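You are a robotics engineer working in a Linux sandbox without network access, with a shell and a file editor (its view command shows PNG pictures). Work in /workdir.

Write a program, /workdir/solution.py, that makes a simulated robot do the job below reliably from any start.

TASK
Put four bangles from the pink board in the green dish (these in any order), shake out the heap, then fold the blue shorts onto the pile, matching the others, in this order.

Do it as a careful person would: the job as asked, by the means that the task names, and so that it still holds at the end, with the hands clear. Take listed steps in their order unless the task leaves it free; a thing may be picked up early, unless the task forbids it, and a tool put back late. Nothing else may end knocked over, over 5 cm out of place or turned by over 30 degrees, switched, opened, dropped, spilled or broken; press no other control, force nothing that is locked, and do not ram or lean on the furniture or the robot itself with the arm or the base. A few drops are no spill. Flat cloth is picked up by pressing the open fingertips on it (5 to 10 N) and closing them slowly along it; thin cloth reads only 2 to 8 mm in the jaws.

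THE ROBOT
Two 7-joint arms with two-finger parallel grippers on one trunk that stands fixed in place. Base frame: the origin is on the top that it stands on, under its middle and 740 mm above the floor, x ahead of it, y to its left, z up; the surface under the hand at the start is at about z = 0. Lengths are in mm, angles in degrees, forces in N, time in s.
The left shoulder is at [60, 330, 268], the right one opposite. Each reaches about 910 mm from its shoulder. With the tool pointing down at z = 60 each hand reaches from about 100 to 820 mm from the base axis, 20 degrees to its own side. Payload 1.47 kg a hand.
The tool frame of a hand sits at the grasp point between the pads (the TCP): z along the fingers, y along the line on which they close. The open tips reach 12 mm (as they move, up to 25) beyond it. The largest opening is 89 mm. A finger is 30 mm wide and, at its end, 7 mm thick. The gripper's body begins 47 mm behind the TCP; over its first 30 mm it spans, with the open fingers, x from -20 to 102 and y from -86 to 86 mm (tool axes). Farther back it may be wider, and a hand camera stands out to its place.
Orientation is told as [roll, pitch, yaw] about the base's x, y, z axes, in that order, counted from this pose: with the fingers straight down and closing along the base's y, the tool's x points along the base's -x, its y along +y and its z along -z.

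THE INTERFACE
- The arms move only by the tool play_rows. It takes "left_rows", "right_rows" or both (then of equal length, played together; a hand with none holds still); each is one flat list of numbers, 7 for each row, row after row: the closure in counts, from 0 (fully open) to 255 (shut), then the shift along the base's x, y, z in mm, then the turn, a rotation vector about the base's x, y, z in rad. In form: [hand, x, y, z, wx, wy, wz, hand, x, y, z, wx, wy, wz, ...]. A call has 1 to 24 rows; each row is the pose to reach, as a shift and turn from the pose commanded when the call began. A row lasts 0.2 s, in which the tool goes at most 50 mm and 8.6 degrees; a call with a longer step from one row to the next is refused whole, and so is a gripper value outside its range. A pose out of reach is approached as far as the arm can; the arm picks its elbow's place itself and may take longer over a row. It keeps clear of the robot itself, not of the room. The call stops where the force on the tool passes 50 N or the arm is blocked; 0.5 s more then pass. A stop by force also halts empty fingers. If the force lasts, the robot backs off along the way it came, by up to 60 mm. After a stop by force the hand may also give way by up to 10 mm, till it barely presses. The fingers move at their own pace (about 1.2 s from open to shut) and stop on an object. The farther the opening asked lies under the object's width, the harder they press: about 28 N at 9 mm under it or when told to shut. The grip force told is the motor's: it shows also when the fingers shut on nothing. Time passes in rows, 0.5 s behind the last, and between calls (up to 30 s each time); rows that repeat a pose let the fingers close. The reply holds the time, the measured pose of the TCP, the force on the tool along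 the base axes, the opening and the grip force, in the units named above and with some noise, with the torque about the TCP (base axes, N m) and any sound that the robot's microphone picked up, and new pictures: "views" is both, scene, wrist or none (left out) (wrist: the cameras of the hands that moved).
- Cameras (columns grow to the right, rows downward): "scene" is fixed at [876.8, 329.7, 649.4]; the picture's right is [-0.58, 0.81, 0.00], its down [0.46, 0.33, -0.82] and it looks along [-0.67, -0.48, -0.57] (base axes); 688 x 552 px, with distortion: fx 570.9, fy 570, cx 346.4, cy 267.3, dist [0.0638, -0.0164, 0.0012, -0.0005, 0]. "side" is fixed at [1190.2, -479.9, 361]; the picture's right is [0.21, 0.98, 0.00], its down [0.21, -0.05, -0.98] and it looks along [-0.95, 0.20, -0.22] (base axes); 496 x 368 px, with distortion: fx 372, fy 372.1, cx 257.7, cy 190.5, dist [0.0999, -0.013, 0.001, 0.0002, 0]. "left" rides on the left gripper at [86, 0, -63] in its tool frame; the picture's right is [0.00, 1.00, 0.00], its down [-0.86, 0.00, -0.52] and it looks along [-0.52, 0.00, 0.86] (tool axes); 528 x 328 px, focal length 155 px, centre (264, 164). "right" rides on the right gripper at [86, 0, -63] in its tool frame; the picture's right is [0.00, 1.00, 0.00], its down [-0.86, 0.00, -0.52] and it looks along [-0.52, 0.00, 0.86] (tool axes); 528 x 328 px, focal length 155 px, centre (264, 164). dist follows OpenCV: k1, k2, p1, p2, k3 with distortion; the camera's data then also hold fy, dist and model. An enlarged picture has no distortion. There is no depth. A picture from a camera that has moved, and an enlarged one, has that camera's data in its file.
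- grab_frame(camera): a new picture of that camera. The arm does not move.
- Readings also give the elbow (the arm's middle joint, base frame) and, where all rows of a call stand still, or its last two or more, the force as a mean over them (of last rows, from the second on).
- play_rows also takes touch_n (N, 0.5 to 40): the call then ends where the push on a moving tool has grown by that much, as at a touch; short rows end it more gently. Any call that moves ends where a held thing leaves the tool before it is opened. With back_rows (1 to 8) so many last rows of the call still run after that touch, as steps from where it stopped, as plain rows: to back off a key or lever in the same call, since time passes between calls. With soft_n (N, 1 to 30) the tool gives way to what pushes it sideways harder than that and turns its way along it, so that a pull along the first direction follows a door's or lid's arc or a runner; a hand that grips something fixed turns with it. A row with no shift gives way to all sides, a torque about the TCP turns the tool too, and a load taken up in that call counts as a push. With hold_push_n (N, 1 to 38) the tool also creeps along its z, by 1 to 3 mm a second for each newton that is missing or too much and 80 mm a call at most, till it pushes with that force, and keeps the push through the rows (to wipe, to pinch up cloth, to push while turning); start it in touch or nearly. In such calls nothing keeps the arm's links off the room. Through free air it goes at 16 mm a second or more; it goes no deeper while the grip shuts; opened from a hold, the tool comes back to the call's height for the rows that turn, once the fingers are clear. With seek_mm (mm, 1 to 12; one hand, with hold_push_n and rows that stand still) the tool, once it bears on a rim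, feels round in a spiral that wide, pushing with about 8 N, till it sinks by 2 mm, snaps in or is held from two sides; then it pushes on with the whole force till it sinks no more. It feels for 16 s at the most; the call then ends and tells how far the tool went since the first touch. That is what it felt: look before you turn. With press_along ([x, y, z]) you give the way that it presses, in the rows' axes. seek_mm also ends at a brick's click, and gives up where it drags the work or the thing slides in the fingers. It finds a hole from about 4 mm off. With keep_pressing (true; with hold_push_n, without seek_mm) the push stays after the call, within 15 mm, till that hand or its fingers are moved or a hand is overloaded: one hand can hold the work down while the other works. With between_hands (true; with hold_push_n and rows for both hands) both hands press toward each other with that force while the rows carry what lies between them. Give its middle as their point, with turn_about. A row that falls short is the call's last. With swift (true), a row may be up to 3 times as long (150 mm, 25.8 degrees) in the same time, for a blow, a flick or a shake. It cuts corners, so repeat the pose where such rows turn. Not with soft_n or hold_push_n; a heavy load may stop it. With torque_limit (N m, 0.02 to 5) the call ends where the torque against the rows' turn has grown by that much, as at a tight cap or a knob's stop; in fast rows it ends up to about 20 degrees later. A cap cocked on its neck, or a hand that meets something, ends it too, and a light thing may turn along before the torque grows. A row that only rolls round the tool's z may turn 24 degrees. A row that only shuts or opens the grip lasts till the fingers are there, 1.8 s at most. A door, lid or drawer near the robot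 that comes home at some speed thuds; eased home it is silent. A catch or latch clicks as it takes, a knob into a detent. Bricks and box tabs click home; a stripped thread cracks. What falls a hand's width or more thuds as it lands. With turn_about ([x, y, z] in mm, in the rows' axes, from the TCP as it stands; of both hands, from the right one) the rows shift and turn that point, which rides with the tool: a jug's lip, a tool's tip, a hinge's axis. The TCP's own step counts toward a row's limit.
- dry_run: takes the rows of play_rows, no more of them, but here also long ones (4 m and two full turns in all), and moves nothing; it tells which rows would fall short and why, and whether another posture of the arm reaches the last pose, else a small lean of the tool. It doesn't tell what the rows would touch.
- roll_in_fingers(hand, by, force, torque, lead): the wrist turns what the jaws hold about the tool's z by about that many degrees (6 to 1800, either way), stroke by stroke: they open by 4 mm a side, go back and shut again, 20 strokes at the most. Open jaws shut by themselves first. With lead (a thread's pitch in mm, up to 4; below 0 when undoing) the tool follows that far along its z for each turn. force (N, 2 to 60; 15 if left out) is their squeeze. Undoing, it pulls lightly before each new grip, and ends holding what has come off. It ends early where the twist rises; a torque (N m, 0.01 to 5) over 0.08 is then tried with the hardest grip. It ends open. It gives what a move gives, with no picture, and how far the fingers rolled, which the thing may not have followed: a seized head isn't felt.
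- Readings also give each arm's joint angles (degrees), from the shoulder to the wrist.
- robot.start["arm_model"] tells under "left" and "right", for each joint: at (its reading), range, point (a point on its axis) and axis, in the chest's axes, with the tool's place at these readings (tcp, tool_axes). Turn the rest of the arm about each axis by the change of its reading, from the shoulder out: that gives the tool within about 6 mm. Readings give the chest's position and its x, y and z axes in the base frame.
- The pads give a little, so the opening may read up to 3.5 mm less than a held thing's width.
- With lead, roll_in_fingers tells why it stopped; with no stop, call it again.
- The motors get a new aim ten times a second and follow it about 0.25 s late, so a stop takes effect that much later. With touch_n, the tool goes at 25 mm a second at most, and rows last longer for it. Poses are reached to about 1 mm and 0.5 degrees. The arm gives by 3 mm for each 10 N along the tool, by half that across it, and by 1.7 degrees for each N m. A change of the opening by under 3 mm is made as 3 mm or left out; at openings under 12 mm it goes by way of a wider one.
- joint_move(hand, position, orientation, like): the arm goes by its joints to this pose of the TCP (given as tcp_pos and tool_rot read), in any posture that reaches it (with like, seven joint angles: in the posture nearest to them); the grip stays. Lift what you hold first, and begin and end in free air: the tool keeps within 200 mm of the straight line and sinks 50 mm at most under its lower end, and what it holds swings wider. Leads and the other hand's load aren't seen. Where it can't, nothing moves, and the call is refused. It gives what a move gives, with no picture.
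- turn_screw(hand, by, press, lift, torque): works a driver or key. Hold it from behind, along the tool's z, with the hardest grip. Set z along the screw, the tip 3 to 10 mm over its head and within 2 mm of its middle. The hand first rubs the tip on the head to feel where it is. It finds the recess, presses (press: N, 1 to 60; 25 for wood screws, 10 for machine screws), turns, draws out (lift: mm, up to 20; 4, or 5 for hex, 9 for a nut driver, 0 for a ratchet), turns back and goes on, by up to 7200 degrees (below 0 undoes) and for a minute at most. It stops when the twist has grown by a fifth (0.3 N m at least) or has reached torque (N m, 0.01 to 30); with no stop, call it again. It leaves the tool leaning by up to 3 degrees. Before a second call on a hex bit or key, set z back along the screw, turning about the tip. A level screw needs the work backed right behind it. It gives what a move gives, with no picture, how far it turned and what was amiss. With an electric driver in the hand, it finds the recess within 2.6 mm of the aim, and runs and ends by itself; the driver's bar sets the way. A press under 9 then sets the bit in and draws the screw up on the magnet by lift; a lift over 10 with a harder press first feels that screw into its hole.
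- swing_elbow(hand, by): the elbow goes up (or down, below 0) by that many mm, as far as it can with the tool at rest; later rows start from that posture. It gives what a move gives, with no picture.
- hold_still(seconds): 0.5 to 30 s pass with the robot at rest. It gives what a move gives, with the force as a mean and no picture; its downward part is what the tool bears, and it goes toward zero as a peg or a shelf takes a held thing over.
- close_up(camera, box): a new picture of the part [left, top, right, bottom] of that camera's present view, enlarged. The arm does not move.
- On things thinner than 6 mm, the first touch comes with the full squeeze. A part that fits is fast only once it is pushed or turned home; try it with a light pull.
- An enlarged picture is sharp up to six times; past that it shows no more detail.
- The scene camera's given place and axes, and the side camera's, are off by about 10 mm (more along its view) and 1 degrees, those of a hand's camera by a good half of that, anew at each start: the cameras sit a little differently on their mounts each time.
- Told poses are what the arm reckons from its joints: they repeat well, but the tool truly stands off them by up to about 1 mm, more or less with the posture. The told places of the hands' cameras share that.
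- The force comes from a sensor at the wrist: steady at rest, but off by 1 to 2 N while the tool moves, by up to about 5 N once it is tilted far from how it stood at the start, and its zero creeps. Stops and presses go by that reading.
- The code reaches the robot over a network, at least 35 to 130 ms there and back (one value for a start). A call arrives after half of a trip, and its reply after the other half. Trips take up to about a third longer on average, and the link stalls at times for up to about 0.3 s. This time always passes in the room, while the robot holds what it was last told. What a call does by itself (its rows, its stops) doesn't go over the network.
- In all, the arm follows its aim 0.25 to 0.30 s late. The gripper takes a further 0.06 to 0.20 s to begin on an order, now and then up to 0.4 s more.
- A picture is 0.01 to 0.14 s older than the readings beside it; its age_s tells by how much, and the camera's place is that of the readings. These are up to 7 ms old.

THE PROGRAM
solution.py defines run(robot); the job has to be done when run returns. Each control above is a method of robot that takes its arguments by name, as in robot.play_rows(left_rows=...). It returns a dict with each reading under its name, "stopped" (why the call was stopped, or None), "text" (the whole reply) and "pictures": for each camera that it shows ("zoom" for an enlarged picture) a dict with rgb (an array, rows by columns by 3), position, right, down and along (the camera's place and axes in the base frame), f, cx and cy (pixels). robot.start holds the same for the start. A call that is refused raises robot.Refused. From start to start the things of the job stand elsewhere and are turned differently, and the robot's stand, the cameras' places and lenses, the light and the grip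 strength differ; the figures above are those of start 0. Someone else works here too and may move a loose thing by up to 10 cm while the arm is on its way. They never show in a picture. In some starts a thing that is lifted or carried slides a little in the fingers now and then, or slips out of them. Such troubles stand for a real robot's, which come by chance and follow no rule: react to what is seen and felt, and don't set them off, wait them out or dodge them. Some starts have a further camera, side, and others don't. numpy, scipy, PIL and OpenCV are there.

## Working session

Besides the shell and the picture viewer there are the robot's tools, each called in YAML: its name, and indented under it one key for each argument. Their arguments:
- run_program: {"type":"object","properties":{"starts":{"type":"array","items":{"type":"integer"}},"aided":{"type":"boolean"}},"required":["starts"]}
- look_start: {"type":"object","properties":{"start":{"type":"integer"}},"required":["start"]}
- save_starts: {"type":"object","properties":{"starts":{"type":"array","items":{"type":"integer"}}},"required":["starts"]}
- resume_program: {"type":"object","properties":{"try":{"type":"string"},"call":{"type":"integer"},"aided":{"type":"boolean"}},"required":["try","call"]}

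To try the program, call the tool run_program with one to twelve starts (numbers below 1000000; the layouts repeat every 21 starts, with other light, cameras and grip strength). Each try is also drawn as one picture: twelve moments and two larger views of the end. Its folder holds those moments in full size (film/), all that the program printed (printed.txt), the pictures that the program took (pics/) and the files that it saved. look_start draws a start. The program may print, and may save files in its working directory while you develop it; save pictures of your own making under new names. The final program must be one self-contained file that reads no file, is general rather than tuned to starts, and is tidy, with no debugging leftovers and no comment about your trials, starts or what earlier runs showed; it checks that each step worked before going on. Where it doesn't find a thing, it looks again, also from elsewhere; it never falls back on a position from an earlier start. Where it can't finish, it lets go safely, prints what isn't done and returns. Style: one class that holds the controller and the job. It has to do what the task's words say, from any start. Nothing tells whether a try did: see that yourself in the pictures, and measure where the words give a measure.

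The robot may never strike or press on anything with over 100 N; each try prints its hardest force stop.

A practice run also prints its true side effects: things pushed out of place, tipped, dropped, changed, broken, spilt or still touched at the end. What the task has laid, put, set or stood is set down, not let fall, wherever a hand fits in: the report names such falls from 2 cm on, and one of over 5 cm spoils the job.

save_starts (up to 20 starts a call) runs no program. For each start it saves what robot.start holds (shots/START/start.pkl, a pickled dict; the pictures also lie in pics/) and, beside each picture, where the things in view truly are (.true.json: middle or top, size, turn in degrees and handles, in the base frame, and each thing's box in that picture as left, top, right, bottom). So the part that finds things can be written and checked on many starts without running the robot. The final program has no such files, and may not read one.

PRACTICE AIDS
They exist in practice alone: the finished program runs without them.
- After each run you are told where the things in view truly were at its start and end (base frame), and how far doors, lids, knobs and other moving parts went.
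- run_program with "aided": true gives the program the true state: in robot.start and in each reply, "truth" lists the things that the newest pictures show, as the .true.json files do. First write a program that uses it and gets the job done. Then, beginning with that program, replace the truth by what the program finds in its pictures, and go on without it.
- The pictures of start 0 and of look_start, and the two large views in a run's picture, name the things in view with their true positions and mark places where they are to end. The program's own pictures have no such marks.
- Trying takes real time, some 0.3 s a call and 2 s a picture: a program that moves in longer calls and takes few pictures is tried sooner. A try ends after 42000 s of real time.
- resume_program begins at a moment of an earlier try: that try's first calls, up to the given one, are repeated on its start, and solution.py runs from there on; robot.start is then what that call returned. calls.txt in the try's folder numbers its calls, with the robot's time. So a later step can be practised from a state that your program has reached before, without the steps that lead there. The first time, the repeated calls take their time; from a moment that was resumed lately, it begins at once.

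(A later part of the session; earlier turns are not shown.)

```bash
cd /workdir && sed -n 520,1017p src/job.py
```

```text
            return None
        rear = np.percentile(outline[:, 0], 3)
        cuts = [outline[np.abs(outline[:, 0] - rear - s) < 3] for s in range(40, 290, 20)]
        if min(len(cut) for cut in cuts) < 2:
            return None
        edge = np.array([cut[cut[:, 1].argmin()] for cut in cuts])
        angle = np.degrees(np.arctan(np.polyfit(edge[:, 0], edge[:, 1], 1)[0]))
        relative = outline - edge.mean(axis=0)
        along, across = relative @ unit(angle), relative @ unit(angle + 90)
        on_waist = (along < -60) & (across > 25) & (across < WAIST / 2 - 35)
        if on_waist.sum() < 50:
            return None
        fold = np.median(along[on_waist]) + PILE_LENGTH
        cut, band = (across[np.abs(along - s) < 8] for s in (fold, fold - PILE_LENGTH + 30))
        if min(len(cut), len(band)) < 2 or not (240 < np.ptp(cut) < 320 and 165 < np.ptp(band) < 235):
            return None
        return edge.mean(axis=0) + fold * unit(angle) + cut.min() * unit(angle + 90), angle, np.ptp(cut)

    def measure_folded(self, view):
        """How far the shorts reach beyond the pile's front, rear, right and left edges, or None."""
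        corner, angle = self.pile
        image, first = self.plan(view, corner, 450, PILE_TOP + 10)
        outline = self.border(self.denim(image), 4000)
        if outline is None:
            return None
        along, across = self.in_seam_terms(np.insert(outline + first, 2, 0, axis=1), corner, angle).T
        return np.array([along.max(), -PILE_LENGTH - along.min(), -across.min(), across.max() - PILE_WIDTH])

    # The bangles

    def survey(self, first):
        """Look over the board from several places; give the bangles that lie outside the dish."""
        places = [((420, -270), 300, 150), ((370, 30), 380, 190), ((480, -50), 220, 260)]
        views = [self.overlook(*place) for place in places]
        if first:
            self.calibrate(views)
        self.locate_pile(views)
        sighted = [dish for dish in (self.find_dish(view, (450, -80), 400) for view in views) if dish]
        if not sighted:
            raise RuntimeError("the dish is not in sight")
        self.dish = sighted[0]
        self.inspect_dish()
        loose = []
        for view in views:
            for ring in self.find_rings(view, (380, -200), 450):
                if not self.in_dish(ring) and all(apart(ring, other) > 35 for other in loose):
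                    loose.append(ring)
        return loose

    def locate_pile(self, views):
        sighted = [pile for pile in (self.find_pile(view, (260, 0), 340) for view in views) if pile]
        if sighted:
            self.pile = tuple(np.median(part, axis=0) for part in zip(*sighted))

    def in_dish(self, point):
        middle, angle = self.dish
        return max(abs((point - middle) @ unit(angle + a)) for a in (0, 90)) < DISH_SIDE / 2

    def inspect_dish(self):
        """Look at the dish from right above it, and note where bangles lie in it."""
        for height in (170, 300):
            spin = wrap(heading(self.dish[0][:2] - SHOULDER["right"]) + 180, 180)
            view = self.overlook(self.dish[0], height, spin, size=1.8 * height)
            dish = self.find_dish(view, self.dish[0], 220)
            if dish:
                self.dish = dish
                self.stored = [ring - dish[0] for ring in self.find_rings(view, dish[0], 120)
                               if self.in_dish(ring)]
                return
        raise RuntimeError("the dish is not where it was")

    def clearance(self, point, rings):
        """The distance from a point to the nearest thing on the board."""
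        boxes = [(*self.dish, [DISH_SIDE / 2, DISH_SIDE / 2])]
        if self.pile:
            corner, angle = self.pile
            middle = corner - PILE_LENGTH / 2 * unit(angle) + PILE_WIDTH / 2 * unit(angle + 90)
            boxes.append((middle, angle, [PILE_LENGTH / 2 + 12, PILE_WIDTH / 2 + 12]))
        gaps = [apart(point, ring) - RING_RADIUS - 3 for ring in rings]
        for middle, angle, half in boxes:
            local = np.abs([(point - middle) @ unit(angle + a) for a in (0, 90)])
            gaps.append(np.linalg.norm(np.maximum(local - half, 0)))
        return min(gaps)

    def take_bangle(self, ring, rings, side, spin):
        """Pinch a bangle's wall; side is where the hand is to be of it once it is turned to spin."""
        for _ in range(3):
            others = [other for other in rings if apart(other, ring) > 35]
            bearing = heading(ring[:2] - SHOULDER["right"])
            turn = max((t for t in range(-180, 180, 15) if 25 < spin + t - bearing < 335),
                       key=lambda t: min(self.clearance(ring + 50 * unit(side + t), others), 34) - abs(t) / 40)
            self.opening["right"] = 30.0
            self.travel("right", at(ring + RING_RADIUS * unit(side + turn), 105), spin + turn)
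            rings = [seen for seen in self.find_rings(self.view("right"), ring, 170) if not self.in_dish(seen)]
            expected, ring = ring, min(rings, key=lambda seen: apart(seen, ring), default=None)
            if ring is None:
                return False
            if apart(ring, expected) < 12:
                break
        else:
            return False
        wall = ring + RING_RADIUS * unit(side + turn)
        self.move("right", at(wall, 56), step=30)
        self.move("right", at(wall, 16), step=10, touch_n=3)
        if self.position("right")[2] < 38:
            self.shift("right", 7 * UP)
            self.jaws(["right"], 0.0)
        self.move("right", at(wall, 80), step=30)
        return self.holds("right")

    def set_bangle(self, cell, spin):
        """Set the held bangle down in the corner of the dish that lies at heading cell."""
        for _ in range(3):
            middle, angle = self.dish
            turn = wrap(angle + 45 - cell, 0, 90)
            place = middle + (46 - RING_RADIUS) * unit(cell + turn)
            self.follow(self.turning_way("right", at(place, 80), spin + turn, tool(spin + turn)), rest=1)
            self.require_hold("right")
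            dish = self.find_dish(self.view("right"), middle, 220)
            if not dish:
                self.shift("right", 130 * UP, rest=1)
                dish = self.find_dish(self.view("right"), middle, 260)
                self.shift("right", -130 * UP)
            if not dish or apart(dish[0], middle) < 9:
                break
            self.dish = dish
        for nudge in (0, -5, 5, 0):
            spot = place + nudge * unit(cell + turn)
            self.move("right", at(spot, 70))
            self.move("right", at(spot, 24), step=7, touch_n=3)
            if self.position("right")[2] < 48:
                break
        self.jaws(["right"], 20.0)
        self.move("right", at(spot, 100), step=40)

    def store_bangles(self):
        loose = self.survey(first=True)
        for _ in range(3 * BANGLES):
            if not loose:
                if len(self.stored) >= BANGLES:
                    return
                loose = self.survey(first=False)
                continue
            ring = loose.pop(int(np.argmin([apart(ring, self.dish[0]) for ring in loose])))
            cell = max((self.dish[1] + a for a in (45, 135, -45, -135)),
                       key=lambda a: min([apart(46 * unit(a), other) for other in self.stored] + [55]))
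            spin = wrap(cell - 90, 215, 180)
            try:
                if self.take_bangle(ring, loose, cell + 180, spin):
                    self.set_bangle(cell, spin)
                    self.inspect_dish()
            except RuntimeError as trouble:
                print("with a bangle:", trouble)
                self.release("right")
        raise RuntimeError(f"only {len(self.stored)} bangles are in the dish")

    # The shorts

    def find_shorts(self):
        """A view of the shorts from right above them, and their outline in it."""
        for middle in ((230, -640), (400, -400), (350, -50)):
            outline = self.cloth_outline(self.overlook(middle, 420), middle, 450)
            if outline is not None:
                middle = (outline.min(axis=0) + outline.max(axis=0)) / 2
                size = np.ptp(outline, axis=0).max() + 120
                view = self.overlook(middle, np.clip(size - 80, 260, 440), size=size)
                outline = self.cloth_outline(view, middle, 420)
            if outline is not None:
                return view, outline
        raise RuntimeError("the shorts are not in sight")

    def within_reach(self, point):
        """Whether the right hand can pinch at a point without meeting anything else."""
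        return (205 < apart(point, SHOULDER["right"]) < 700 and -100 < point[0] < TABLE_FRONT - 25
                and self.clearance(point, []) > 25)

    def corner_grips(self, view, outline, least):
        """The places and spins for pinching what may be an end of the waistband, best first."""
        grips = []
        for likeness, tip, along, down in self.waist_corners(view, outline):
            spot = tip + (1 + BITE / 2) * along + 22 * down
            bearing = heading(spot[:2] - SHOULDER["right"])
            spin = np.clip(wrap(heading(along) + 90, bearing + 180), bearing + 10, bearing + 350)
            if likeness > least and self.within_reach(spot):
                grips.append((np.cross(down, along)[2] < 0, spot, spin))
        return [grip[1:] for grip in sorted(grips, key=lambda grip: grip[0])]

    def pick_corner(self):
        """Pinch an end of the waistband with the right hand, if one shows; tell whether it did."""
        for spot, spin in self.corner_grips(*self.find_shorts(), least=0.6)[:3]:
            for _ in range(3):
                self.travel("right", at(spot, 150), spin)
                view = self.view("right", at(spot, 0), 300)
                outline = self.cloth_outline(view, spot, 200)
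                grips = [] if outline is None else self.corner_grips(view, outline, least=0.9)
                if not grips:
                    break
                expected, (spot, spin) = spot, grips[0]
                if apart(spot, expected) < 15:
                    self.pinch({"right": (spot, tool(spin))}, BITE, 20, inward=6 * unit(spin - 90))
                    return True
        return False

    def pick_anywhere(self):
        """Pinch the shorts with the right hand, near their farthest tip if that is within reach."""
        outline = self.find_shorts()[1]
        middle = outline.mean(axis=0)
        contour = outline[:, :2].astype(np.float32)
        spots = [middle + share * (point - middle) for point in outline[::15] for share in (0.85, 0.6)]
        spots = [spot for spot in spots if self.within_reach(spot)
                 and cv2.pointPolygonTest(contour, spot[:2].tolist(), True) > 20]
        spot = max(spots, key=lambda spot: apart(spot, middle), default=middle)
        spin = heading(spot[:2] - SHOULDER["right"]) + 150
        self.travel("right", at(spot, 220), spin)
        self.pinch({"right": (spot, tool(spin))}, 50.0, 50)

    def hang(self, spin):
        """Lift the shorts with the right hand until they hang clear, and turn them to spin."""
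        if self.position("right")[2] < 300:
            self.shift("right", 125 * UP + 30 * self.rotation("right")[:, 0])
        self.follow(self.turning_way("right", HANGER, spin, tool(spin, 25, 0)), step=40)
        self.now = self.robot.hold_still(seconds=2)
        self.require_hold("right")

    def look_for_free_corner(self):
        self.opening["left"] = OPEN
        views = []
        for place, lean, toward in (((560, -245, 220), 100, -100), ((480, -180, 220), 100, -100),
                                    ((380, -170, 220), 100, -90)):
            self.move("left", place, tool(toward + 180, lean, toward), rest=1)
            views.append(self.view("left"))
        return self.find_free_corner(views)

    def take_free_corner(self):
        """Turn the hanging shorts till the waistband's other end faces the left hand, and take it."""
        untried = [72.0, 110.0, 30.0, 160.0, 220.0, 280.0]
        spin = untried.pop(0)
        for _ in range(10):
            self.hang(spin)
            corner = self.look_for_free_corner()
            if corner is None:
                if not untried:
                    break
                spin = untried.pop(0)
                continue
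            outward = wrap(heading(corner - self.position("right")), 115)
            if abs(outward - 115) > 27:
                spin = np.clip(wrap(spin + 115 - outward, 160), 0, 325)
                continue
            toward = min(outward - 180, -78)
            rotation = tool(toward + 180, self.catch, toward)
            ahead = unit(toward)
            self.follow([{"left": (corner + s * ahead + z * UP, rotation)}
                         for s, z in ((-75, -25), (15, -25), (15, 14))], step=30, rest=1)
            self.jaws(["left"], 5.0, 0.0)
            if self.holds("left"):
                return
            self.jaws(["left"], OPEN)
            self.shift("left", -120 * ahead)
        raise RuntimeError("the waistband's other end was not caught")

    def stretch_and_shake(self):
        """Draw the waistband taut between the hands and shake the shorts out."""
        self.follow([{"left": ((420, -280, 530), tool(90, 50, -90)),
                      "right": ((420, -590, 530), tool(180, 30, -30))}], step=40)
        while self.force("right")[1] - self.force("left")[1] < 5:
            self.require_hold(*HANDS)
            if self.span() > WAIST + 30:
                raise RuntimeError("the hands do not hold the waistband's ends")
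            self.shift("right", np.array([0, -12, 0]))
        poses = self.poses(HANDS)
        self.play([{hand: (p + [x, 0, z], r) for hand, (p, r) in poses.items()}
                   for x, z in ((30, 0), (-30, -40), (30, 0), (-30, -40), (0, 0), (0, 0))], swift=True)
        self.require_hold(*HANDS)

    def span(self):
        return float(np.linalg.norm(self.position("left") - self.position("right")))

    def lay_open(self):
        """Hang the shorts beyond the table's edge and draw them over it, waist first, past the dish."""
        angle = np.clip((self.dish[0][1] - 50) / 7, -7, -2)
        span = self.span() - 4
        end = np.array([170.0, -497.0, 0.0])

        def line(ahead, z, turned, left, right):
            middle = at(end + ahead * unit(angle) + span / 2 * unit(angle + 90), z)
            across = span / 2 * unit(turned + 90)
            return {"left": (middle + across, tool(*left)), "right": (middle - across, tool(*right))}

        out = (110, 65, -50), (180, 35, -20)
        self.follow([line(480, 500, 0, *out)], step=40, rest=2)
        self.require_hold(*HANDS)
        last = line(0, 42, angle, (90, 40, -80), (180 + angle, 20, 165))
        if self.clearance(last["left"][0], []) < 45:
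            last["left"][0][2] += PILE_TOP
        self.follow([line(500, 200, 0, *out), line(270, 130, angle, (100, 45, -70), (185, 10, 0)), last],
                    step=40)
        self.require_hold(*HANDS)
        self.jaws(HANDS, 50.0)
        self.follow([{"left": (self.position("left") + [10, 90, 150], None),
                      "right": (self.position("right") + [50, -20, 150], None)}])
        self.stand_by()

    def stand_by(self):
        self.opening["left"] = OPEN
        self.travel("left", (350, 130, 280), 150, rest=0)

    def spread_left_side(self, waist, angle, shape):
        """Draw the left side seam outward, which opens a pleat beside it."""
        reach = self.sides(shape, GRIP_LEVEL)[1]
        spot = waist + GRIP_LEVEL * unit(angle) + (reach - 17) * unit(angle + 90)
        self.travel("right", (480, -640, 250), 180 + angle, rest=0)
        self.move("left", at(spot, 150), tool(180 + angle))
        self.pinch({"left": (spot, tool(180 + angle))}, 30.0)
        end = spot + (GRIP_WIDTH + 14 - reach) * unit(angle + 90)
        self.follow([{"left": (at(spot, 48), None)}, {"left": (at(end, 58), None)}], step=15)
        self.jaws(["left"], 30.0)
        self.move("left", at(end, 150))
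        self.stand_by()

    def halve(self, waist, angle, shape):
        """Take the right side seam by its two ends and turn that half over onto the other."""
        left = unit(angle + 90)

        def point(level, across):
            return waist + level * unit(angle) + across * left

        def waist_edge(across):
            return np.median(shape[(shape[:, 0] < 60) & (np.abs(shape[:, 1] - across) < 10), 0])

        band = self.sides(shape, 30)
        self.opening.update(left=40.0, right=28.0)
        self.travel("right", at(point(GRIP_LEVEL, 20 - GRIP_WIDTH), 140), 170 + angle)
        near = self.cloth_outline(self.view("right"), self.position("right"), 130)
        if near is None:
            raise RuntimeError("the side seam is not where it was")
        leg = self.sides(self.in_seam_terms(near, waist, angle), GRIP_LEVEL)[0]
        spots = {"left": point(waist_edge(25 - band[0]) + 27, 16 - band[0]), "right": point(GRIP_LEVEL, 22 - leg)}
        ends = {"left": point(waist_edge(band[1] - 30) + 20, band[0] - 42),
                "right": point(GRIP_LEVEL - 4, GRIP_WIDTH - self.short)}
        toward = angle / 2 - 96
        lean = np.clip(38 + (apart(spots["left"], SHOULDER["left"]) - 832) / 2.5, 38, 54)
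        far = tool(toward + 180, lean, toward)
        self.follow([{"left": ((330, -200, 170), tool(toward + 180, 10, toward))},
                     {"left": (at(spots["left"] + [40, 60, 0], 120), far)}])
        self.pinch({"left": (spots["left"], far)}, 40.0, inward=7 * left)
        self.pinch({"right": (spots["right"], tool(170 + angle))}, 28.0, inward=7 * left)
        way = []
        for t in np.linspace(0, 1, 9)[1:]:
            share = 0.3 * (1 - np.cos(np.pi * t)) + 0.4 * t
            turns = {"left": tool(toward + 180, lean + (30 - lean) * t, toward),
                     "right": tool(170 + angle + 20 * t, 35 * t, angle - 90)}
            way.append({hand: (at(spots[hand] + share * (ends[hand] - spots[hand]),
                                  30 + (25 + self.ground(ends[hand] + 25 * left)) * t
                                  + 0.36 * np.sin(np.pi * t) * apart(spots[hand], ends[hand])), turns[hand])
                        for hand in HANDS})
        self.follow(way, step=28, rest=1)
        self.require_hold(*HANDS)
        self.jaws(HANDS, 24.0)
        self.turn_out_edges(left)
        self.stand_by()

    def turn_out_edges(self, outward):
        """Brush over the pinched places, which lie curled back, so that they fall outward."""
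        self.shift("right", 40 * outward - 8 * UP, step=10, touch_n=3)
        self.follow([{"left": (self.position("left") + 55 * UP, None),
                      "right": (self.position("right") + 140 * UP, None)}], step=30)
        corner = self.position("left")
        low = 43 + self.ground(corner + 60 * outward)
        self.opening["left"] = 6.0
        self.follow([{"left": (corner - 45 * outward, None)}, {"left": (at(corner - 45 * outward, low), None)}],
                    step=20, touch_n=3)
        self.shift("left", 120 * outward, step=10, touch_n=4)
        self.shift("left", 110 * UP)

    def fold_onto_pile(self, fold, angle, width):
        """Lift the halved shorts by the line of the cross fold and lay them on the pile."""
        inset = 25.0
        rotation = tool(90 + angle)
        fold = fold - 6 * unit(angle)
        spots = {"left": fold + (width - 48) * unit(angle + 90), "right": fold + inset * unit(angle + 90)}
        self.opening.update(left=85.0, right=85.0)
        self.travel("right", at(spots["right"], 200), 90 + angle, rest=0)
        self.move("left", at(spots["left"], 200), rotation)
        self.pinch({hand: (spot, rotation) for hand, spot in spots.items()}, 85.0)
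        span = self.span() + 4

        def line(point, z, turned, lean):
            leant = tool(90 + turned, lean, 180 + turned)
            return {"left": (at(point + span * unit(turned + 90), z), leant), "right": (at(point, z), leant)}

        self.follow([line(spots["right"] - 20 * unit(angle), 150, angle, 0),
                     line(spots["right"] + [-90, 60, 0], 355, angle, 0)], step=35)
        self.require_hold(*HANDS)
        corner, angle = self.pile
        front = corner + (inset + 12) * unit(angle + 90) - 10 * unit(angle)
        rear = front - (PILE_LENGTH - 38) * unit(angle)
        self.follow([line(rear + 110 * unit(angle), 360, angle, 25)], step=35)
        self.follow([line(rear, 340, angle, 50)], step=20, rest=5)
        self.require_hold(*HANDS)
        self.follow([line(rear, 295, angle, 50), line(front - 68 * unit(angle), 105, angle, 55),
                     line(front, 70, angle, 55)], step=25, rest=1)
        self.jaws(HANDS, 36.0)
        self.follow([{hand: (self.position(hand) + s * unit(angle) + z * UP, None) for hand in HANDS}
                     for s, z in ((55, 25), (60, 140))], step=20)
        self.travel("left", (330, 330, 380), 60, rest=0)

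    def look_at_pile(self):
        corner, angle = self.pile or (np.array([380.0, -130.0, 0.0]), 0.0)
        return self.overlook(corner - 120 * unit(angle) + 140 * unit(angle + 90), 380, size=620)

    def put_down(self):
        """Lay out on the table what a hand still holds up of the shorts, and let go."""
        raised = [hand for hand in HANDS if self.holds(hand) and self.position(hand)[2] > 110]
        for hand in HANDS:
            if hand not in raised[-1:]:
                self.jaws([hand], 50.0)
                self.move(hand, at(self.position(hand), max(self.position(hand)[2], 200)))
        if raised == ["left"]:
            self.travel("right", (380, -720, 300), 150)
            self.follow([{"left": (place, tool(90, lean, -90))} for place, lean in
                         (((480, -300, 560), 60), ((540, -400, 420), 55), ((300, -330, 90), 35))], step=40)
        else:
            self.stand_by()
        if "right" in raised:
            self.follow(self.turning_way("right", at(self.position("right"), 540), 150, tool(150, 22, -30)), step=40)
            self.follow([{"right": ((270, -720, 520), tool(150, 30, -60))},
                         {"right": ((500, -400, 70), tool(150))}], step=40)
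        for hand in raised[-1:]:
            self.jaws([hand], 50.0)
            self.shift(hand, 150 * UP)
        self.stand_by()

    def shake_out(self):
        """Find an end of the waistband, laying the shorts out anew till one shows, and shake them."""
        for _ in range(8):
            if any(self.pick_corner() for _ in range(2)):
                self.take_free_corner()
                self.stretch_and_shake()
                return
            self.pick_anywhere()
            self.shift("right", 200 * UP)
            self.put_down()
        raise RuntimeError("no end of the waistband shows")

    def smooth(self):
        """Open the pleats of the half that will lie below; give what measure_open gives."""
        for tug in range(3):
            lying = self.measure_open(self.overlook((380, -380), 440))
            if lying is None:
                raise RuntimeError("the shorts do not lie open")
            if tug == 2 or self.sides(lying[2], GRIP_LEVEL)[1] > GRIP_WIDTH - 14:
                return lying
            self.spread_left_side(*lying)

    def fold_once(self):
        self.shake_out()
        self.lay_open()
        self.halve(*self.smooth())
        halved = self.measure_halved(self.overlook((390, -230), 380, size=600))
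        if halved is None:
            raise RuntimeError("the halves do not lie together")
        self.fold_onto_pile(*halved)
        edges = self.measure_folded(self.look_at_pile())
        if edges is None or np.abs([*edges, edges[:2].sum(), edges[2:].sum()]).max() > 30:
            raise RuntimeError("the fold does not match the pile")

    def fold_shorts(self):
        if self.pile is None:
            self.locate_pile([self.look_at_pile()])
        if self.pile is None:
            raise RuntimeError("the pile is not in sight")
        for _ in range(self.attempts):
            try:
                return self.fold_once()
            except (RuntimeError, self.robot.Refused) as trouble:
                print("with the shorts:", trouble)
                self.put_down()
        raise RuntimeError("the shorts are not folded onto the pile")

    # The whole job

    def release(self, hand):
        """Lower what a hand holds until it rests, let go and rise."""
        if self.holds(hand):
            self.move(hand, at(self.position(hand), 30), step=10, touch_n=3)
        self.jaws([hand], 30.0)
        self.move(hand, at(self.position(hand), max(self.position(hand)[2], 140)))

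    def run(self):
        self.view("left")
        self.travel("left", (330, 330, 380), 60, rest=0)
        self.store_bangles()
        print(self.fold_shorts())


def run(robot):
    Job(robot).run()
```

```bash
cd /workdir && cat src/dev.py src/x.py tools/mk.sh tools/stages.py tools/lg.py tools/jb.py tools/ed.py; ls tools; nproc; free -g
```

```text
# ---- development shim ----
import builtins, pickle, time, traceback
def I(a): return np.round(np.array(a, float)).astype(int).tolist()
def print(*a):
    with open("log.txt", "a") as f: builtins.print(*a, file=f)
def which(robot):
    if "scene" not in (robot.start.get("pictures") or {}): return -1
    key = robot.start["pictures"]["scene"]["position"]
    T = {0:(876,329),1:(1043,-297),2:(858,-542),3:(752,-605),4:(780,-446),5:(755,334),6:(687,-925),7:(804,-461),8:(1015,-163),9:(879,-343),10:(1001,-700),11:(1215,164),12:(847,240),13:(881,134),14:(1028,-487),15:(1040,-2),16:(857,87),17:(858,238),18:(1154,-987),19:(846,264)}
    return min(T, key=lambda k: abs(T[k][0] - key[0]) + abs(T[k][1] - key[1]))

class Spy:
    def __init__(s, robot): s.r = robot; s.start = robot.start; s.Refused = robot.Refused; s.truth = {}; s.n = 0; s.tag = ""; s.calls = 0; s.job = None; s.learn(robot.start)
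    def learn(s, r):
        T = r.get("truth") or []
        for name in {t["name"] for t in T}: s.truth[name] = [t for t in T if t["name"] == name]
    def __getattr__(s, name):
        def call(**kw):
            r = getattr(s.r, name)(**kw); s.calls += 1
            if name in ("grab_frame", "close_up"):
                s.learn(r); s.n += 1
                pic = next(iter(r["pictures"].values()))
                pickle.dump({"pic": pic, "truth": r.get("truth"), "cam": kw["camera"], "mount": s.job.mount, "white": s.job.white, "now": {k: v for k, v in s.job.now.items() if k not in ("pictures", "truth")}, "pile": s.job.pile}, open("%02d_%s.pkl" % (s.n, s.tag), "wb"))
            elif name == "joint_move": print("  joint_move", kw["hand"], I(s.job.now[kw["hand"] + "_joint angles"]), "->", I(r[kw["hand"] + "_joint angles"]), r["stopped"])
            elif r.get("stopped") and "changed by" not in r["stopped"]: print("  STOP", r["stopped"][:120])
            return r
        return call

class Dev(Job):
    def __init__(s, robot):
        super().__init__(Spy(robot)); s.robot.job = s; s.v = which(robot)
    def T(s, name):
        for k, v in s.robot.truth.items():
            if k.startswith(name): return v
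    def say(s, tag, hands=HANDS):
        L = s.now
        print(tag, "#%d t=%.0f" % (s.robot.calls, L["time"]), *["| %s p%s f%s g%.1f/%.0f q%s" % (h[0], I(L[h + "_tcp_pos"]), I(L[h + "_force"]), L[h + "_finger_gap"], L[h + "_grasp_force"], I(L[h + "_joint angles"])) for h in hands])
    def show(s, tag, snap=None):
        if snap: s.robot.grab_frame(camera=snap)
        t = s.T("blue")
        if t: t = t[0]; print("  ", tag, "own", I(t["own_corners"]), "neck", I(t["neck"]), "open", t["lies_open"], "top", t["top_z"], "box", I(t["corners"]))
    def jaws(s, hands, *o, **k):
        if s.robot.tag in ("take_bangle", "set_bangle"): print("   jaws", o, "at", I(s.position("right")), s.gap("right"))
        elif o[-1] > 0: s.say("  opening", hands)
        super().jaws(hands, *o, **k)
        if o[-1] == 0 and s.robot.tag != "take_bangle": s.say("  shut", hands)
    def calibrate(s, views):
        t = time.process_time(); super().calibrate(views); print("  mount", s.mount["right"].round(1), "cpu %.1f" % (time.process_time() - t))
    def survey(s, first):
        r = super().survey(first)
        if s.T("bangle"):
            B = [np.array(t["centre"]) for t in s.robot.start["truth"] if t["name"] == "bangle"]
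            P = s.T("folded cream")[0]; pc = np.array(P["centre"]) + 140 * unit(P["yaw"] - 90) - 159.5 * unit(P["yaw"])
            print("  rings err", [I(min((x - b for b in B), key=np.linalg.norm)[:2]) for x in r], "pile err", s.pile and (I((s.pile[0] - pc)[:2]), round(s.pile[1] - P["yaw"] + 90, 1)))
        else: print("  rings", I(r), "pile", s.pile)
        return r
    def inspect_dish(s):
        super().inspect_dish()
        print("  dish", I(s.dish[0][:2] - (s.T("green")[0]["centre"][:2] if s.T("green") else 0)), "stored", [I(r[:2]) for r in s.stored])
    def waist_corners(s, view, outline):
        r = super().waist_corners(view, outline); W = np.array(s.T("blue")[0]["own_corners"][3]) if s.T("blue") else 0
        print("  corners", [(round(float(c[0]), 2), I((c[1] - W)[:2]), round(heading(c[3]))) for c in r[:2]]); return r
    def find_free_corner(s, views):
        r = super().find_free_corner(views)
        print("  W2", r is not None and I(r), "true", s.T("blue") and s.T("blue")[0]["own_corners"][2]); return r
    def measure_open(s, view):
        r = super().measure_open(view); print("  open", r and (I(r[0]), round(r[1], 1), [I(s.sides(r[2], l)) for l in (30, 150, 250, 330)])); s.show("flat"); return r
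    def measure_halved(s, view):
        r = super().measure_halved(view); print("  halved", r and (I(r[0]), I(r[1:]))); s.show("halved"); return r
    def measure_folded(s, view):
        r = super().measure_folded(view); print("  folded", r is not None and I(r), "pile", I(s.pile[0]), round(s.pile[1], 1)); s.show("end", "scene"); return r

def traced(name):
    inner = getattr(Dev, name)
    def f(s, *a, **k):
        old, s.robot.tag = s.robot.tag, name
        try: return inner(s, *a, **k)
        finally:
            if name not in ("take_bangle", "set_bangle", "survey"): s.say(name)
            s.robot.tag = old
    setattr(Dev, name, f)
for name in "survey take_bangle set_bangle store_bangles pick_corner pick_anywhere put_down smooth fold_once take_free_corner stretch_and_shake lay_open spread_left_side halve fold_onto_pile fold_shorts".split(): traced(name)

def run(robot):
    job = Exp(robot)
    try: job.run()
    except Exception: print("END", traceback.format_exc()[-600:] if "RuntimeError" not in traceback.format_exc() else traceback.format_exc().splitlines()[-1])

class Exp(Dev):
    attempts = 1; catch = 80; short = 25; brush = True
    def restore(s, mount, white, pile, dish):
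        s.mount["right"] = np.array(mount); s.white = {k: np.array(v) for k, v in white.items()}
        s.pile = (np.array(pile[0]), pile[1]); s.dish = (np.array(dish[0]), dish[1])
    def snap(s, *cams):
        for c in cams: s.robot.grab_frame(camera=c)
    def turn_out_edges(s, outward):
        s.show("released", "scene")
        if s.brush: super().turn_out_edges(outward)
        else: s.follow([{hand: (s.position(hand) + by, None) for hand in HANDS} for by in ([0, 15, 40], [0, 20, 130])], step=30)
    def require_hold(s, *hands):
        if s.robot.tag == "fold_onto_pile": s.say("  carry"); s.show("carry", "scene")
        super().require_hold(*hands)
    def put_down(s): pass
    def run(s):
        k = STARTS.index(int(__import__("os").getcwd().split("start")[-1])); s.catch = (80, 108)[k % 2]; s.brush = k // 2 % 3 > 0; s.short = (18, 32)[k // 4 % 2]
        print("variant", k, "catch", s.catch, "brush", s.brush, "short", s.short); super().run()
STARTS = [0, 1, 2, 3, 4, 6, 8, 11, 12, 13, 14, 18]
#!/bin/sh
cd /workdir; cat src/job.py src/dev.py src/x.py > solution.py; python3 -c "import solution"
import sys;sys.path[:0]=['/workdir/tools']
from jb import *
# stages.py run starts stages(cols: o=first open, O=last open, h=halved, e=end) [scale]
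run,starts,stages=sys.argv[1:4];sc=float(sys.argv[4]) if len(sys.argv)>4 else .55
def top(j,v,mid,half,z,txt,box=False):
    im,first=j.plan(v,mid,half,z);im=show(im)
    if box and j.pile:
        c,a=j.pile;P=np.array([c,c-280*unit(a),c-280*unit(a)+319*unit(a+90),c+319*unit(a+90)])[:,:2]-first
        cv2.polylines(im,[P.astype(np.int32)],True,(0,255,0),1)
    im=np.ascontiguousarray(im.transpose(1,0,2)[::-1,::-1]);im=cv2.resize(im,(int(660*sc),)*2,interpolation=cv2.INTER_AREA)
    cv2.putText(im,txt,(3,14),0,.5,(0,255,255));return im
out=[]
for st in stages:
  for s in starts.split(','):
    R=f'{run}_start{s}' if '_' not in s else s.replace('_','_start');im=np.zeros((int(660*sc),)*2+(3,),'u1')
    try:
        if st in 'oO':
            j,v,t,D=load(files(R,'smooth')[0 if st=='o' else -1]);im=top(j,v,(400,-330),330,8,f'{s} {st}')
        else:
            Ds=[d for d in map(load,files(R,'fold_once')) if d[3]['cam']=='right']
            if st=='h': j,v,t,D=Ds[1];im=top(j,v,(420,-220),270,12,f'{s} h')
            if st=='e': j,v,t,D=Ds[3];c,a=j.pile;im=top(j,v,c-140*unit(a)+160*unit(a+90),210,52,f'{s} e',True)
    except IndexError: pass
    out.append(im)
mont(out,'/workdir/tmp/a.png',len(starts.split(',')))
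import sys,re
# usage: lg.py run pattern start...
run,pat=sys.argv[1:3]
import glob
starts=sys.argv[3:] or sorted((d.split('start')[1] for d in glob.glob(f'/workdir/runs/{run}_start*')),key=int)
for s in starts:
    print('==',s)
    for l in open(f'/workdir/runs/{run}_start{s}/log.txt'):
        if re.search(pat,l): print(re.sub(r'np\.float64|\.0\b','',l.rstrip()).replace(', ',',')[:200])
import sys,glob,pickle,cv2,numpy as np
sys.path[:0]=['/workdir/tools','/workdir/src']
from mont import mont
import job as J
from job import *
class R: start={}
def files(run,tag): return sorted(glob.glob(f'/workdir/runs/{run}/*_{tag}.pkl'),key=lambda f:int(f.split('/')[-1].split('_')[0]))
def load(f):
    D=pickle.load(open(f,'rb'));j=Job(R);j.mount=D['mount'];j.white=D['white'];j.now=D['now'];j.pile=D.get('pile')
    v=j.balanced(D['pic'],D['cam']);t=[t for t in D['truth'] or [] if t['name'].startswith('blue')]
    return j,v,(t[0] if t else None),D
def show(im,txt='',gain=None):
    im=im[...,::-1];im=np.clip(im*(gain or 230/np.percentile(im,99)),0,255).astype('u1').copy();cv2.putText(im,txt,(3,12),0,.4,(0,255,255));return im
def I(a): return np.round(np.array(a,float)).astype(int).tolist()
import re
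s=open('/workdir/src/job.py').read()
def sub(a,b):
    global s
    assert s.count(a)==1,(s.count(a),a); s=s.replace(a,b)
def method(name,new):
    global s
    m=re.search(r'    def '+name+r'\(.*?(?=\n    def |\n    @|\n    # |\n\ndef run)',s,re.S); assert m,name
    s=s[:m.start()]+(new.strip('\n')+'\n' if new else '')+s[m.end()+(0 if new else 1):]
def save(): open('/workdir/src/job.py','w').write(s)
ed.py
edges.py
jb.py
kin.py
last.py
lg.py
mk.sh
mont.py
ortho.py
pk.py
stages.py
state.py
tab.py
top.py
2
               total        used        free      shared  buff/cache   available
Mem:               3           0           3           0           0           3
Swap:              0           0           0
```

```bash
cd /workdir && python3 tools/lg.py 034 '.' 2 | sed -n '/store_bangles/,$p'; python3 tools/lg.py 034 '.' 18 | sed -n '/lay_open/,$p'
```

```text
store_bangles #90 t=104 | l p[330,330,380] f[0,0,0] g88.7/0 q[4,-39,-3,126,-2,94,-118] | r p[432,-42,169] f[0,0,0] g88.7/0 q[36,-4,2,136,0,34,0]
  joint_move right [8,-60,-42,112,-31,103,-32] -> [-73,-30,-6,115,10,92,-78] None
  corners [(1.95,[-8,3],-44),(-0.55,[281,26],165)]
  corners [(1.98,[-10,7],-48),(-1.46,[-2,17],21)]
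  shut #102 t=126 | r p[139,-760,29] f[0,0,6] g8.5/12 q[-72,15,-7,136,4,28,-35]
pick_corner #102 t=126 | l p[330,330,380] f[0,0,0] g88.7/0 q[4,-39,-3,126,-2,94,-118] | r p[139,-760,29] f[0,0,6] g8.5/12 q[-72,15,-7,136,4,28,-35]
  W2 [343,-338,294] true [352,-332,289]
  shut #113 t=147 | l p[346,-353,309] f[0,0,0] g3.2/25 q[56,25,12,93,148,19,-156]
take_free_corner #113 t=147 | l p[346,-353,309] f[0,0,0] g3.2/25 q[56,25,12,93,148,19,-156] | r p[420,-420,630] f[0,0,-3] g8.8/12 q[-64,-20,25,71,25,105,80]
stretch_and_shake #118 t=155 | l p[420,-281,528] f[0,-3,-1] g3.2/25 q[48,24,6,57,30,59,-44] | r p[420,-625,530] f[0,3,-1] g7.2/8 q[-52,-18,7,97,10,73,-45]
  opening #120 t=162 | l p[212,-159,85] f[1,-2,1] g3.2/25 q[18,31,65,144,46,-30,-71] | r p[170,-498,43] f[1,1,0] g7.2/8 q[-67,-18,22,169,-5,45,-36]
  joint_move left [-106,28,175,159,26,10,-45] -> [35,-24,0,132,0,72,5] None
lay_open #124 t=172 | l p[350,129,280] f[0,0,0] g88.7/0 q[35,-24,0,132,0,72,5] | r p[220,-517,192] f[0,0,0] g49.7/0 q[-63,-30,20,148,-1,77,-40]
  open ([177,-332,0],-9.6,[[181,171],[235,228],[259,263],[277,289]])
   flat own [[573,-650,42],[637,-130,-54],[205,-160,65],[149,-504,8]] neck [175,-326,2] open 0.88 top 69 box [[648,-134,-45],[207,-159,56],[143,-508,9],[589,-652,20]]
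smooth #126 t=174 | l p[350,129,280] f[0,0,0] g88.7/0 q[35,-24,0,132,0,72,5] | r p[315,-380,440] f[0,0,0] g88.4/0 q[-52,-52,16,122,22,97,-36]
  joint_move right [-52,-52,16,122,22,97,-36] -> [-25,14,-16,115,5,52,-23] None
  shut #133 t=195 | l p[169,-499,32] f[2,0,7] g5.9/10 q[63,82,43,45,-41,26,-11]
  shut #136 t=205 | r p[461,-640,29] f[0,-1,7] g7.2/8 q[-25,25,-13,120,9,35,-24]
  opening #138 t=213 | l p[220,-198,99] f[3,0,1] g4.9/25 q[9,32,58,130,-39,11,-7] | r p[544,-117,55] f[-4,-1,1] g6.5/6 q[26,43,10,86,-31,81,48]
   released own [[628,-154,-2],[636,-130,-55],[203,-158,53],[202,-216,61]] neck [174,-307,17] open 0.42 top 84 box [[647,-133,-46],[203,-158,53],[174,-307,17],[634,-373,-8]]
  joint_move left [-37,35,101,140,-35,27,-12] -> [35,-25,0,132,0,72,5] None
halve #147 t=234 | l p[351,130,280] f[0,0,0] g70.4/0 q[35,-24,0,132,0,73,5] | r p[549,-91,190] f[0,0,0] g24.5/0 q[30,38,10,71,-29,99,42]
  halved ([448,-361,0],[-14,273])
   halved own [[634,-150,0],[635,-129,-56],[204,-155,53],[233,-108,69]] neck [178,-283,29] open 0.43 top 89 box [[647,-133,-47],[238,-100,70],[177,-288,20],[633,-374,-9]]
  joint_move right [22,-49,2,135,-4,81,24] -> [-9,-14,7,136,2,58,101] None
  shut #157 t=253 | l p[498,-143,39] f[-1,0,8] g10.1/24 q[43,46,6,81,-6,52,-53] | r p[452,-334,34] f[1,1,9] g12.4/25 q[-8,8,7,146,-2,26,105]
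  carry #158 t=256 | l p[406,-78,349] f[0,-2,-1] g9.2/22 q[40,13,11,82,-2,86,-53] | r p[354,-275,349] f[1,1,-2] g8.8/25 q[-5,-35,10,128,6,88,108]
   carry own [[457,-43,218],[425,-179,72],[312,-212,45],[294,-140,86]] neck [280,-297,98] open 0.14 top 366 box [[454,-30,215],[400,-36,339],[282,-317,96],[380,-329,179]]
  carry #161 t=262 | l p[132,-4,340] f[0,-1,0] g8.8/21 q[39,-9,10,117,39,106,-40] | r p[139,-205,340] f[0,1,-2] g8.8/25 q[4,-32,15,132,21,128,107]
   carry own [[102,39,206],[149,-99,66],[123,-167,44],[19,-113,93]] neck [65,-244,105] open 0.13 top 353 box [[161,-262,190],[125,54,280],[94,50,205],[74,-272,103]]
  opening #163 t=266 | l p[374,3,70] f[-1,-1,0] g8.8/21 q[31,46,1,85,26,98,-65] | r p[380,-198,70] f[-2,0,2] g8.8/25 q[2,36,14,104,5,95,104]
fold_onto_pile #166 t=273 | l p[331,329,379] f[0,0,0] g36/0 q[20,-40,-12,125,-8,94,-110] | r p[440,-196,210] f[0,0,0] g36/0 q[4,35,13,79,7,120,106]
  folded [14,5,49,-12] pile [391,-234,38] 1.7
   end own [[240,54,52],[173,-91,45],[150,-160,56],[107,-102,59]] neck [151,-288,51] open 0.31 top 103 box [[400,-209,67],[370,54,52],[105,-93,60],[158,-298,35]]
fold_once #170 t=277 | l p[331,329,379] f[0,0,0] g36/0 q[20,-40,-12,125,-7,94,-110] | r p[199,-98,380] f[0,0,0] g88.7/0 q[28,-52,23,131,8,87,45]
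with the shorts: the fold does not match the pile
fold_shorts #170 t=277 | l p[331,329,379] f[0,0,0] g36/0 q[20,-40,-12,125,-7,94,-110] | r p[199,-98,380] f[0,0,0] g88.7/0 q[28,-52,23,131,8,87,45]
END RuntimeError: the shorts are not folded onto the pile
lay_open #119 t=167 | l p[350,130,280] f[0,0,0] g88.7/0 q[35,-25,0,132,0,72,4] | r p[220,-518,191] f[0,0,0] g49.6/0 q[-70,-30,26,148,2,77,-46]
  joint_move right [-70,-30,26,148,2,77,-46] -> [-15,-49,0,124,4,91,-14] None
  open ([160,-361,0],1,[[170,190],[234,204],[260,221],[283,249]])
   flat own [[587,-617,34],[626,-125,-7],[179,-180,84],[147,-505,8]] neck [161,-322,2] open 0.84 top 84 box [[624,-98,3],[181,-168,68],[143,-509,11],[604,-619,14]]
  joint_move right [-15,-48,0,124,4,91,-14] -> [-32,9,-5,102,1,69,-38] None
  shut #128 t=182 | l p[486,-123,33] f[-2,2,7] g2.7/28 q[42,43,6,89,-5,49,51]
  opening #129 t=183 | l p[484,-66,54] f[0,-2,0] g2.7/28 q[38,33,6,101,-4,46,47]
spread_left_side #132 t=189 | l p[351,130,280] f[0,0,0] g88.4/0 q[31,-24,3,132,1,73,3] | r p[480,-639,250] f[0,0,0] g88.4/0 q[-32,9,-5,102,1,69,-38]
  open ([172,-320,0],0.5,[[181,155],[249,200],[282,257],[306,274]])
   flat own [[591,-603,34],[621,-80,-3],[177,-162,77],[167,-481,12]] neck [170,-307,2] open 0.84 top 82 box [[618,-51,5],[177,-162,66],[166,-489,7],[608,-606,15]]
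  joint_move right [-25,-49,5,124,9,92,-21] -> [-33,9,-3,102,1,68,-37] None
  shut #140 t=208 | l p[502,-59,35] f[0,4,4] g6.1/28 q[37,37,5,99,-4,45,45]
  opening #141 t=210 | l p[498,-29,54] f[0,-2,-5] g6.1/27 q[34,31,6,105,-3,44,42]
spread_left_side #144 t=216 | l p[351,129,280] f[0,0,0] g88.4/0 q[30,-24,4,132,2,73,3] | r p[479,-640,250] f[0,0,0] g88.4/0 q[-33,9,-3,102,1,69,-37]
  open ([181,-311,0],3.3,[[177,154],[245,201],[276,260],[301,278]])
   flat own [[628,-561,22],[614,-46,-2],[177,-154,73],[184,-469,15]] neck [178,-299,2] open 0.84 top 81 box [[634,-565,10],[607,-18,4],[177,-154,73],[182,-477,11]]
smooth #146 t=219 | l p[351,129,280] f[0,0,0] g88.4/0 q[30,-24,4,132,2,73,3] | r p[315,-381,440] f[0,0,0] g88.4/0 q[-27,-49,6,124,10,92,-22]
  joint_move right [-27,-49,6,124,10,92,-22] -> [-12,16,-16,113,6,52,-24] None
  shut #153 t=232 | l p[203,-473,31] f[1,0,8] g9.9/24 q[69,68,16,61,-2,15,-22]
  shut #156 t=242 | r p[528,-574,27] f[0,1,7] g0/5 q[-15,29,-13,115,10,37,-28]
  opening #156 t=242 | r p[528,-574,27] f[0,1,7] g0/5 q[-15,29,-13,115,10,37,-28]
  shut #160 t=250 | r p[526,-568,29] f[-1,-1,7] g2.7/18 q[-15,28,-12,117,10,36,-28]
  opening #162 t=258 | l p[197,-175,98] f[1,-1,0] g6.5/14 q[31,16,44,139,22,1,-45] | r p[491,-20,56] f[0,-2,1] g2.7/17 q[38,43,11,86,-32,80,48]
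   released own [[578,-47,17],[615,-47,-1],[174,-145,56],[193,-180,65]] neck [176,-298,5] open 0.43 top 93 box [[629,-270,-3],[608,-18,4],[174,-145,56],[178,-307,21]]
going straight,as the joint move was refused: it found no way there; nothing moved
going straight,as the joint move was refused: it found no way there; nothing moved
halve #170 t=276 | l p[337,111,273] f[0,0,0] g88.7/0 q[-104,31,148,134,-16,71,17] | r p[490,-9,193] f[0,0,0] g23.5/0 q[40,35,11,76,-30,97,42]
  joint_move right [0,60,86,80,-70,122,64] -> [27,-48,-1,134,-6,82,26] None
  halved ([457,-294,0],[0,273])
   halved own [[578,-47,17],[615,-47,-1],[174,-142,49],[188,-121,74]] neck [175,-293,12] open 0.42 top 91 box [[629,-270,-2],[608,-18,4],[188,-112,77],[175,-293,12]]
  joint_move right [27,-48,-1,134,-6,82,26] -> [2,-12,6,135,1,58,98] None
  shut #181 t=302 | l p[454,-71,38] f[0,-1,6] g8.8/13 q[-104,-38,146,106,29,46,-64] | r p[453,-269,32] f[-1,0,7] g9.9/27 q[2,9,6,144,-2,27,100]
  carry #182 t=305 | l p[361,-6,351] f[0,-1,0] g5.4/4 q[-84,8,136,103,-5,83,-38] | r p[358,-209,352] f[0,0,-2] g8.8/22 q[6,-31,12,124,6,86,107]
   carry own [[402,20,211],[425,-90,61],[311,-131,45],[263,-122,95]] neck [314,-262,93] open 0.14 top 366 box [[403,-265,176],[403,34,211],[297,-46,232],[321,-268,91]]
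  carry #185 t=309 | l p[146,22,340] f[1,-1,0] g5.4/4 q[-81,16,134,118,30,102,-35] | r p[146,-180,340] f[0,1,-3] g8.5/22 q[10,-29,12,131,24,125,113]
   carry own [[158,48,203],[196,-85,49],[92,-111,38],[48,-85,93]] neck [51,-234,101] open 0.14 top 351 box [[155,-247,173],[157,63,203],[106,36,314],[58,-242,98]]
  opening #187 t=313 | l p[386,23,70] f[0,0,1] g5.4/5 q[-121,-57,137,80,48,114,-83] | r p[387,-180,70] f[-3,0,2] g8.5/22 q[7,37,10,100,9,96,105]
  joint_move left [-136,-58,137,49,51,136,-71] -> [2,-39,-1,126,-1,93,-119] None
fold_onto_pile #191 t=322 | l p[330,330,380] f[0,0,0] g35.7/0 q[2,-39,-1,126,-1,93,-119] | r p[448,-178,210] f[0,0,0] g35.7/0 q[7,37,9,76,10,121,108]
  folded [6,32,37,-39] pile [398,-216,38] 0.2
   end own [[246,50,46],[214,-89,45],[82,-111,38],[110,-94,80]] neck [136,-263,30] open 0.3 top 96 box [[396,-201,61],[374,57,60],[82,-111,38],[136,-263,30]]
fold_once #195 t=326 | l p[330,330,380] f[0,0,0] g35.7/0 q[2,-39,-1,126,-1,93,-119] | r p[210,-77,380] f[0,0,0] g88.7/0 q[31,-46,23,129,6,85,50]
with the shorts: the fold does not match the pile
fold_shorts #195 t=326 | l p[330,330,380] f[0,0,0] g35.7/0 q[2,-39,-1,126,-1,93,-119] | r p[210,-77,380] f[0,0,0] g88.7/0 q[31,-46,23,129,6,85,50]
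END RuntimeError: the shorts are not folded onto the pile
```

```bash
cd /workdir && python3 tools/stages.py 034 2,18 oOhe .6; ls runs/034_start2 runs/034_start2/film; python3 tools/lg.py 034 '.' 13 | head -40
```

```text
runs/034_start2:
01_.pkl
02_survey.pkl
03_survey.pkl
04_survey.pkl
05_survey.pkl
06_survey.pkl
07_take_bangle.pkl
08_set_bangle.pkl
09_set_bangle.pkl
10_store_bangles.pkl
11_store_bangles.pkl
12_take_bangle.pkl
13_set_bangle.pkl
14_set_bangle.pkl
15_store_bangles.pkl
16_store_bangles.pkl
17_take_bangle.pkl
18_set_bangle.pkl
19_set_bangle.pkl
20_store_bangles.pkl
21_store_bangles.pkl
22_take_bangle.pkl
23_set_bangle.pkl
24_set_bangle.pkl
25_store_bangles.pkl
26_store_bangles.pkl
27_pick_corner.pkl
28_pick_corner.pkl
29_pick_corner.pkl
30_pick_corner.pkl
31_pick_corner.pkl
32_take_free_corner.pkl
33_take_free_corner.pkl
34_take_free_corner.pkl
35_smooth.pkl
36_halve.pkl
37_halve.pkl
38_fold_once.pkl
39_fold_once.pkl
40_fold_onto_pile.pkl
41_fold_onto_pile.pkl
42_fold_once.pkl
43_fold_once.pkl
44_fold_once.pkl
calls.txt
film
film.png
log.txt
pics
printed.txt
solution.py

runs/034_start2/film:
00_0s.png
01_20s.png
02_41s.png
03_58s.png
04_75s.png
05_100s.png
06_127s.png
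07_163s.png
08_195s.png
09_229s.png
10_262s.png
11_277s.png
== 13
variant 9 catch 108 brush True short 18
  joint_move right [-1,-43,20,142,4,69,43] -> [55,-18,4,113,-10,76,51] None
  mount [ 0.7  0.6  5.4 -0.6  0.3 -0.2] cpu 0.4
  joint_move right [60,-8,-36,128,9,50,-61] -> [30,11,20,119,-6,37,5] None
  dish [1,1] stored []
  rings err [[3,4],[2,4],[0,2],[2,0]] pile err ([-2,2],(-0))
  joint_move right [30,11,20,119,-6,37,4] -> [61,13,-22,124,7,44,28] None
   jaws (0,) at [428,-20,39] 29.7
   jaws (20,) at [471,164,42] 7.6
  joint_move right [66,43,-22,79,17,61,78] -> [20,13,32,118,-11,38,8] None
  dish [1,1] stored [[-2,-4]]
  joint_move right [20,12,32,118,-11,38,7] -> [36,26,1,104,0,50,90] None
   jaws (0,) at [510,6,38] 29.7
   jaws (20,) at [471,164,60] 8.5
  dish [1,1] stored [[-1,-4],[30,38]]
  joint_move right [30,12,21,118,-7,37,5] -> [26,24,1,107,-1,49,-25] None
   jaws (0,) at [548,-88,38] 29.7
   jaws (20,) at [443,161,60] 7.6
  dish [1,1] stored [[0,-4],[-36,30],[33,39]]
   jaws (0,) at [463,-254,32] 29.9
   jaws (20,) at [475,137,60] 7.6
  dish [1,0] stored [[0,-3],[38,-29],[-36,29],[32,40]]
store_bangles #112 t=122 | l p[331,329,380] f[-1,-1,0] g88.8/0 q[10,-39,-6,125,-4,94,-115] | r p[416,97,171] f[0,0,0] g88.8/0 q[44,11,6,118,-2,38,2]
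  joint_move right [15,-66,-41,111,-36,107,-27] -> [-73,-30,-7,114,11,92,-78] None
  corners [(2.1,[-8,2],-40),(-1.3,[98,-183],43)]
  joint_move right [-77,-33,-17,129,5,83,-92] -> [-49,-48,-47,158,-37,64,-26] None
  joint_move right [-49,-48,-47,158,-37,64,-26] -> [-49,-48,-47,158,-37,64,-26] None
  corners [(2.03,[-9,5],-43),(-2.07,[1,16],20)]
  shut #126 t=142 | r p[24,-604,29] f[1,0,6] g7.1/26 q[-38,-20,-70,166,-44,28,-24]
pick_corner #126 t=142 | l p[331,330,380] f[0,0,0] g88.8/0 q[10,-39,-6,125,-4,94,-115] | r p[24,-604,29] f[1,0,6] g7.1/26 q[-38,-20,-70,166,-44,28,-24]
  W2 [507,-331,289] true [518,-349,283]
  W2 False true [430,-363,269]
  W2 False true [465,-354,271]
  W2 False true [567,-402,294]
  W2 False true [412,-368,269]
  W2 False true [380,-433,267]
  W2 False true [403,-501,272]
take_free_corner #183 t=215 | l p[379,-171,220] f[0,0,0] g88.8/0 q[24,23,17,130,127,78,-163] | r p[420,-420,630] f[0,0,-4] g6/23 q[-10,-17,-6,72,5,101,-114]
fold_once #183 t=215 | l p[379,-171,220] f[0,0,0] g88.8/0 q[24,23,17,130,127,78,-163] | r p[420,-420,630] f[0,0,-4] g6/23 q[-10,-17,-6,72,5,101,-114]
```

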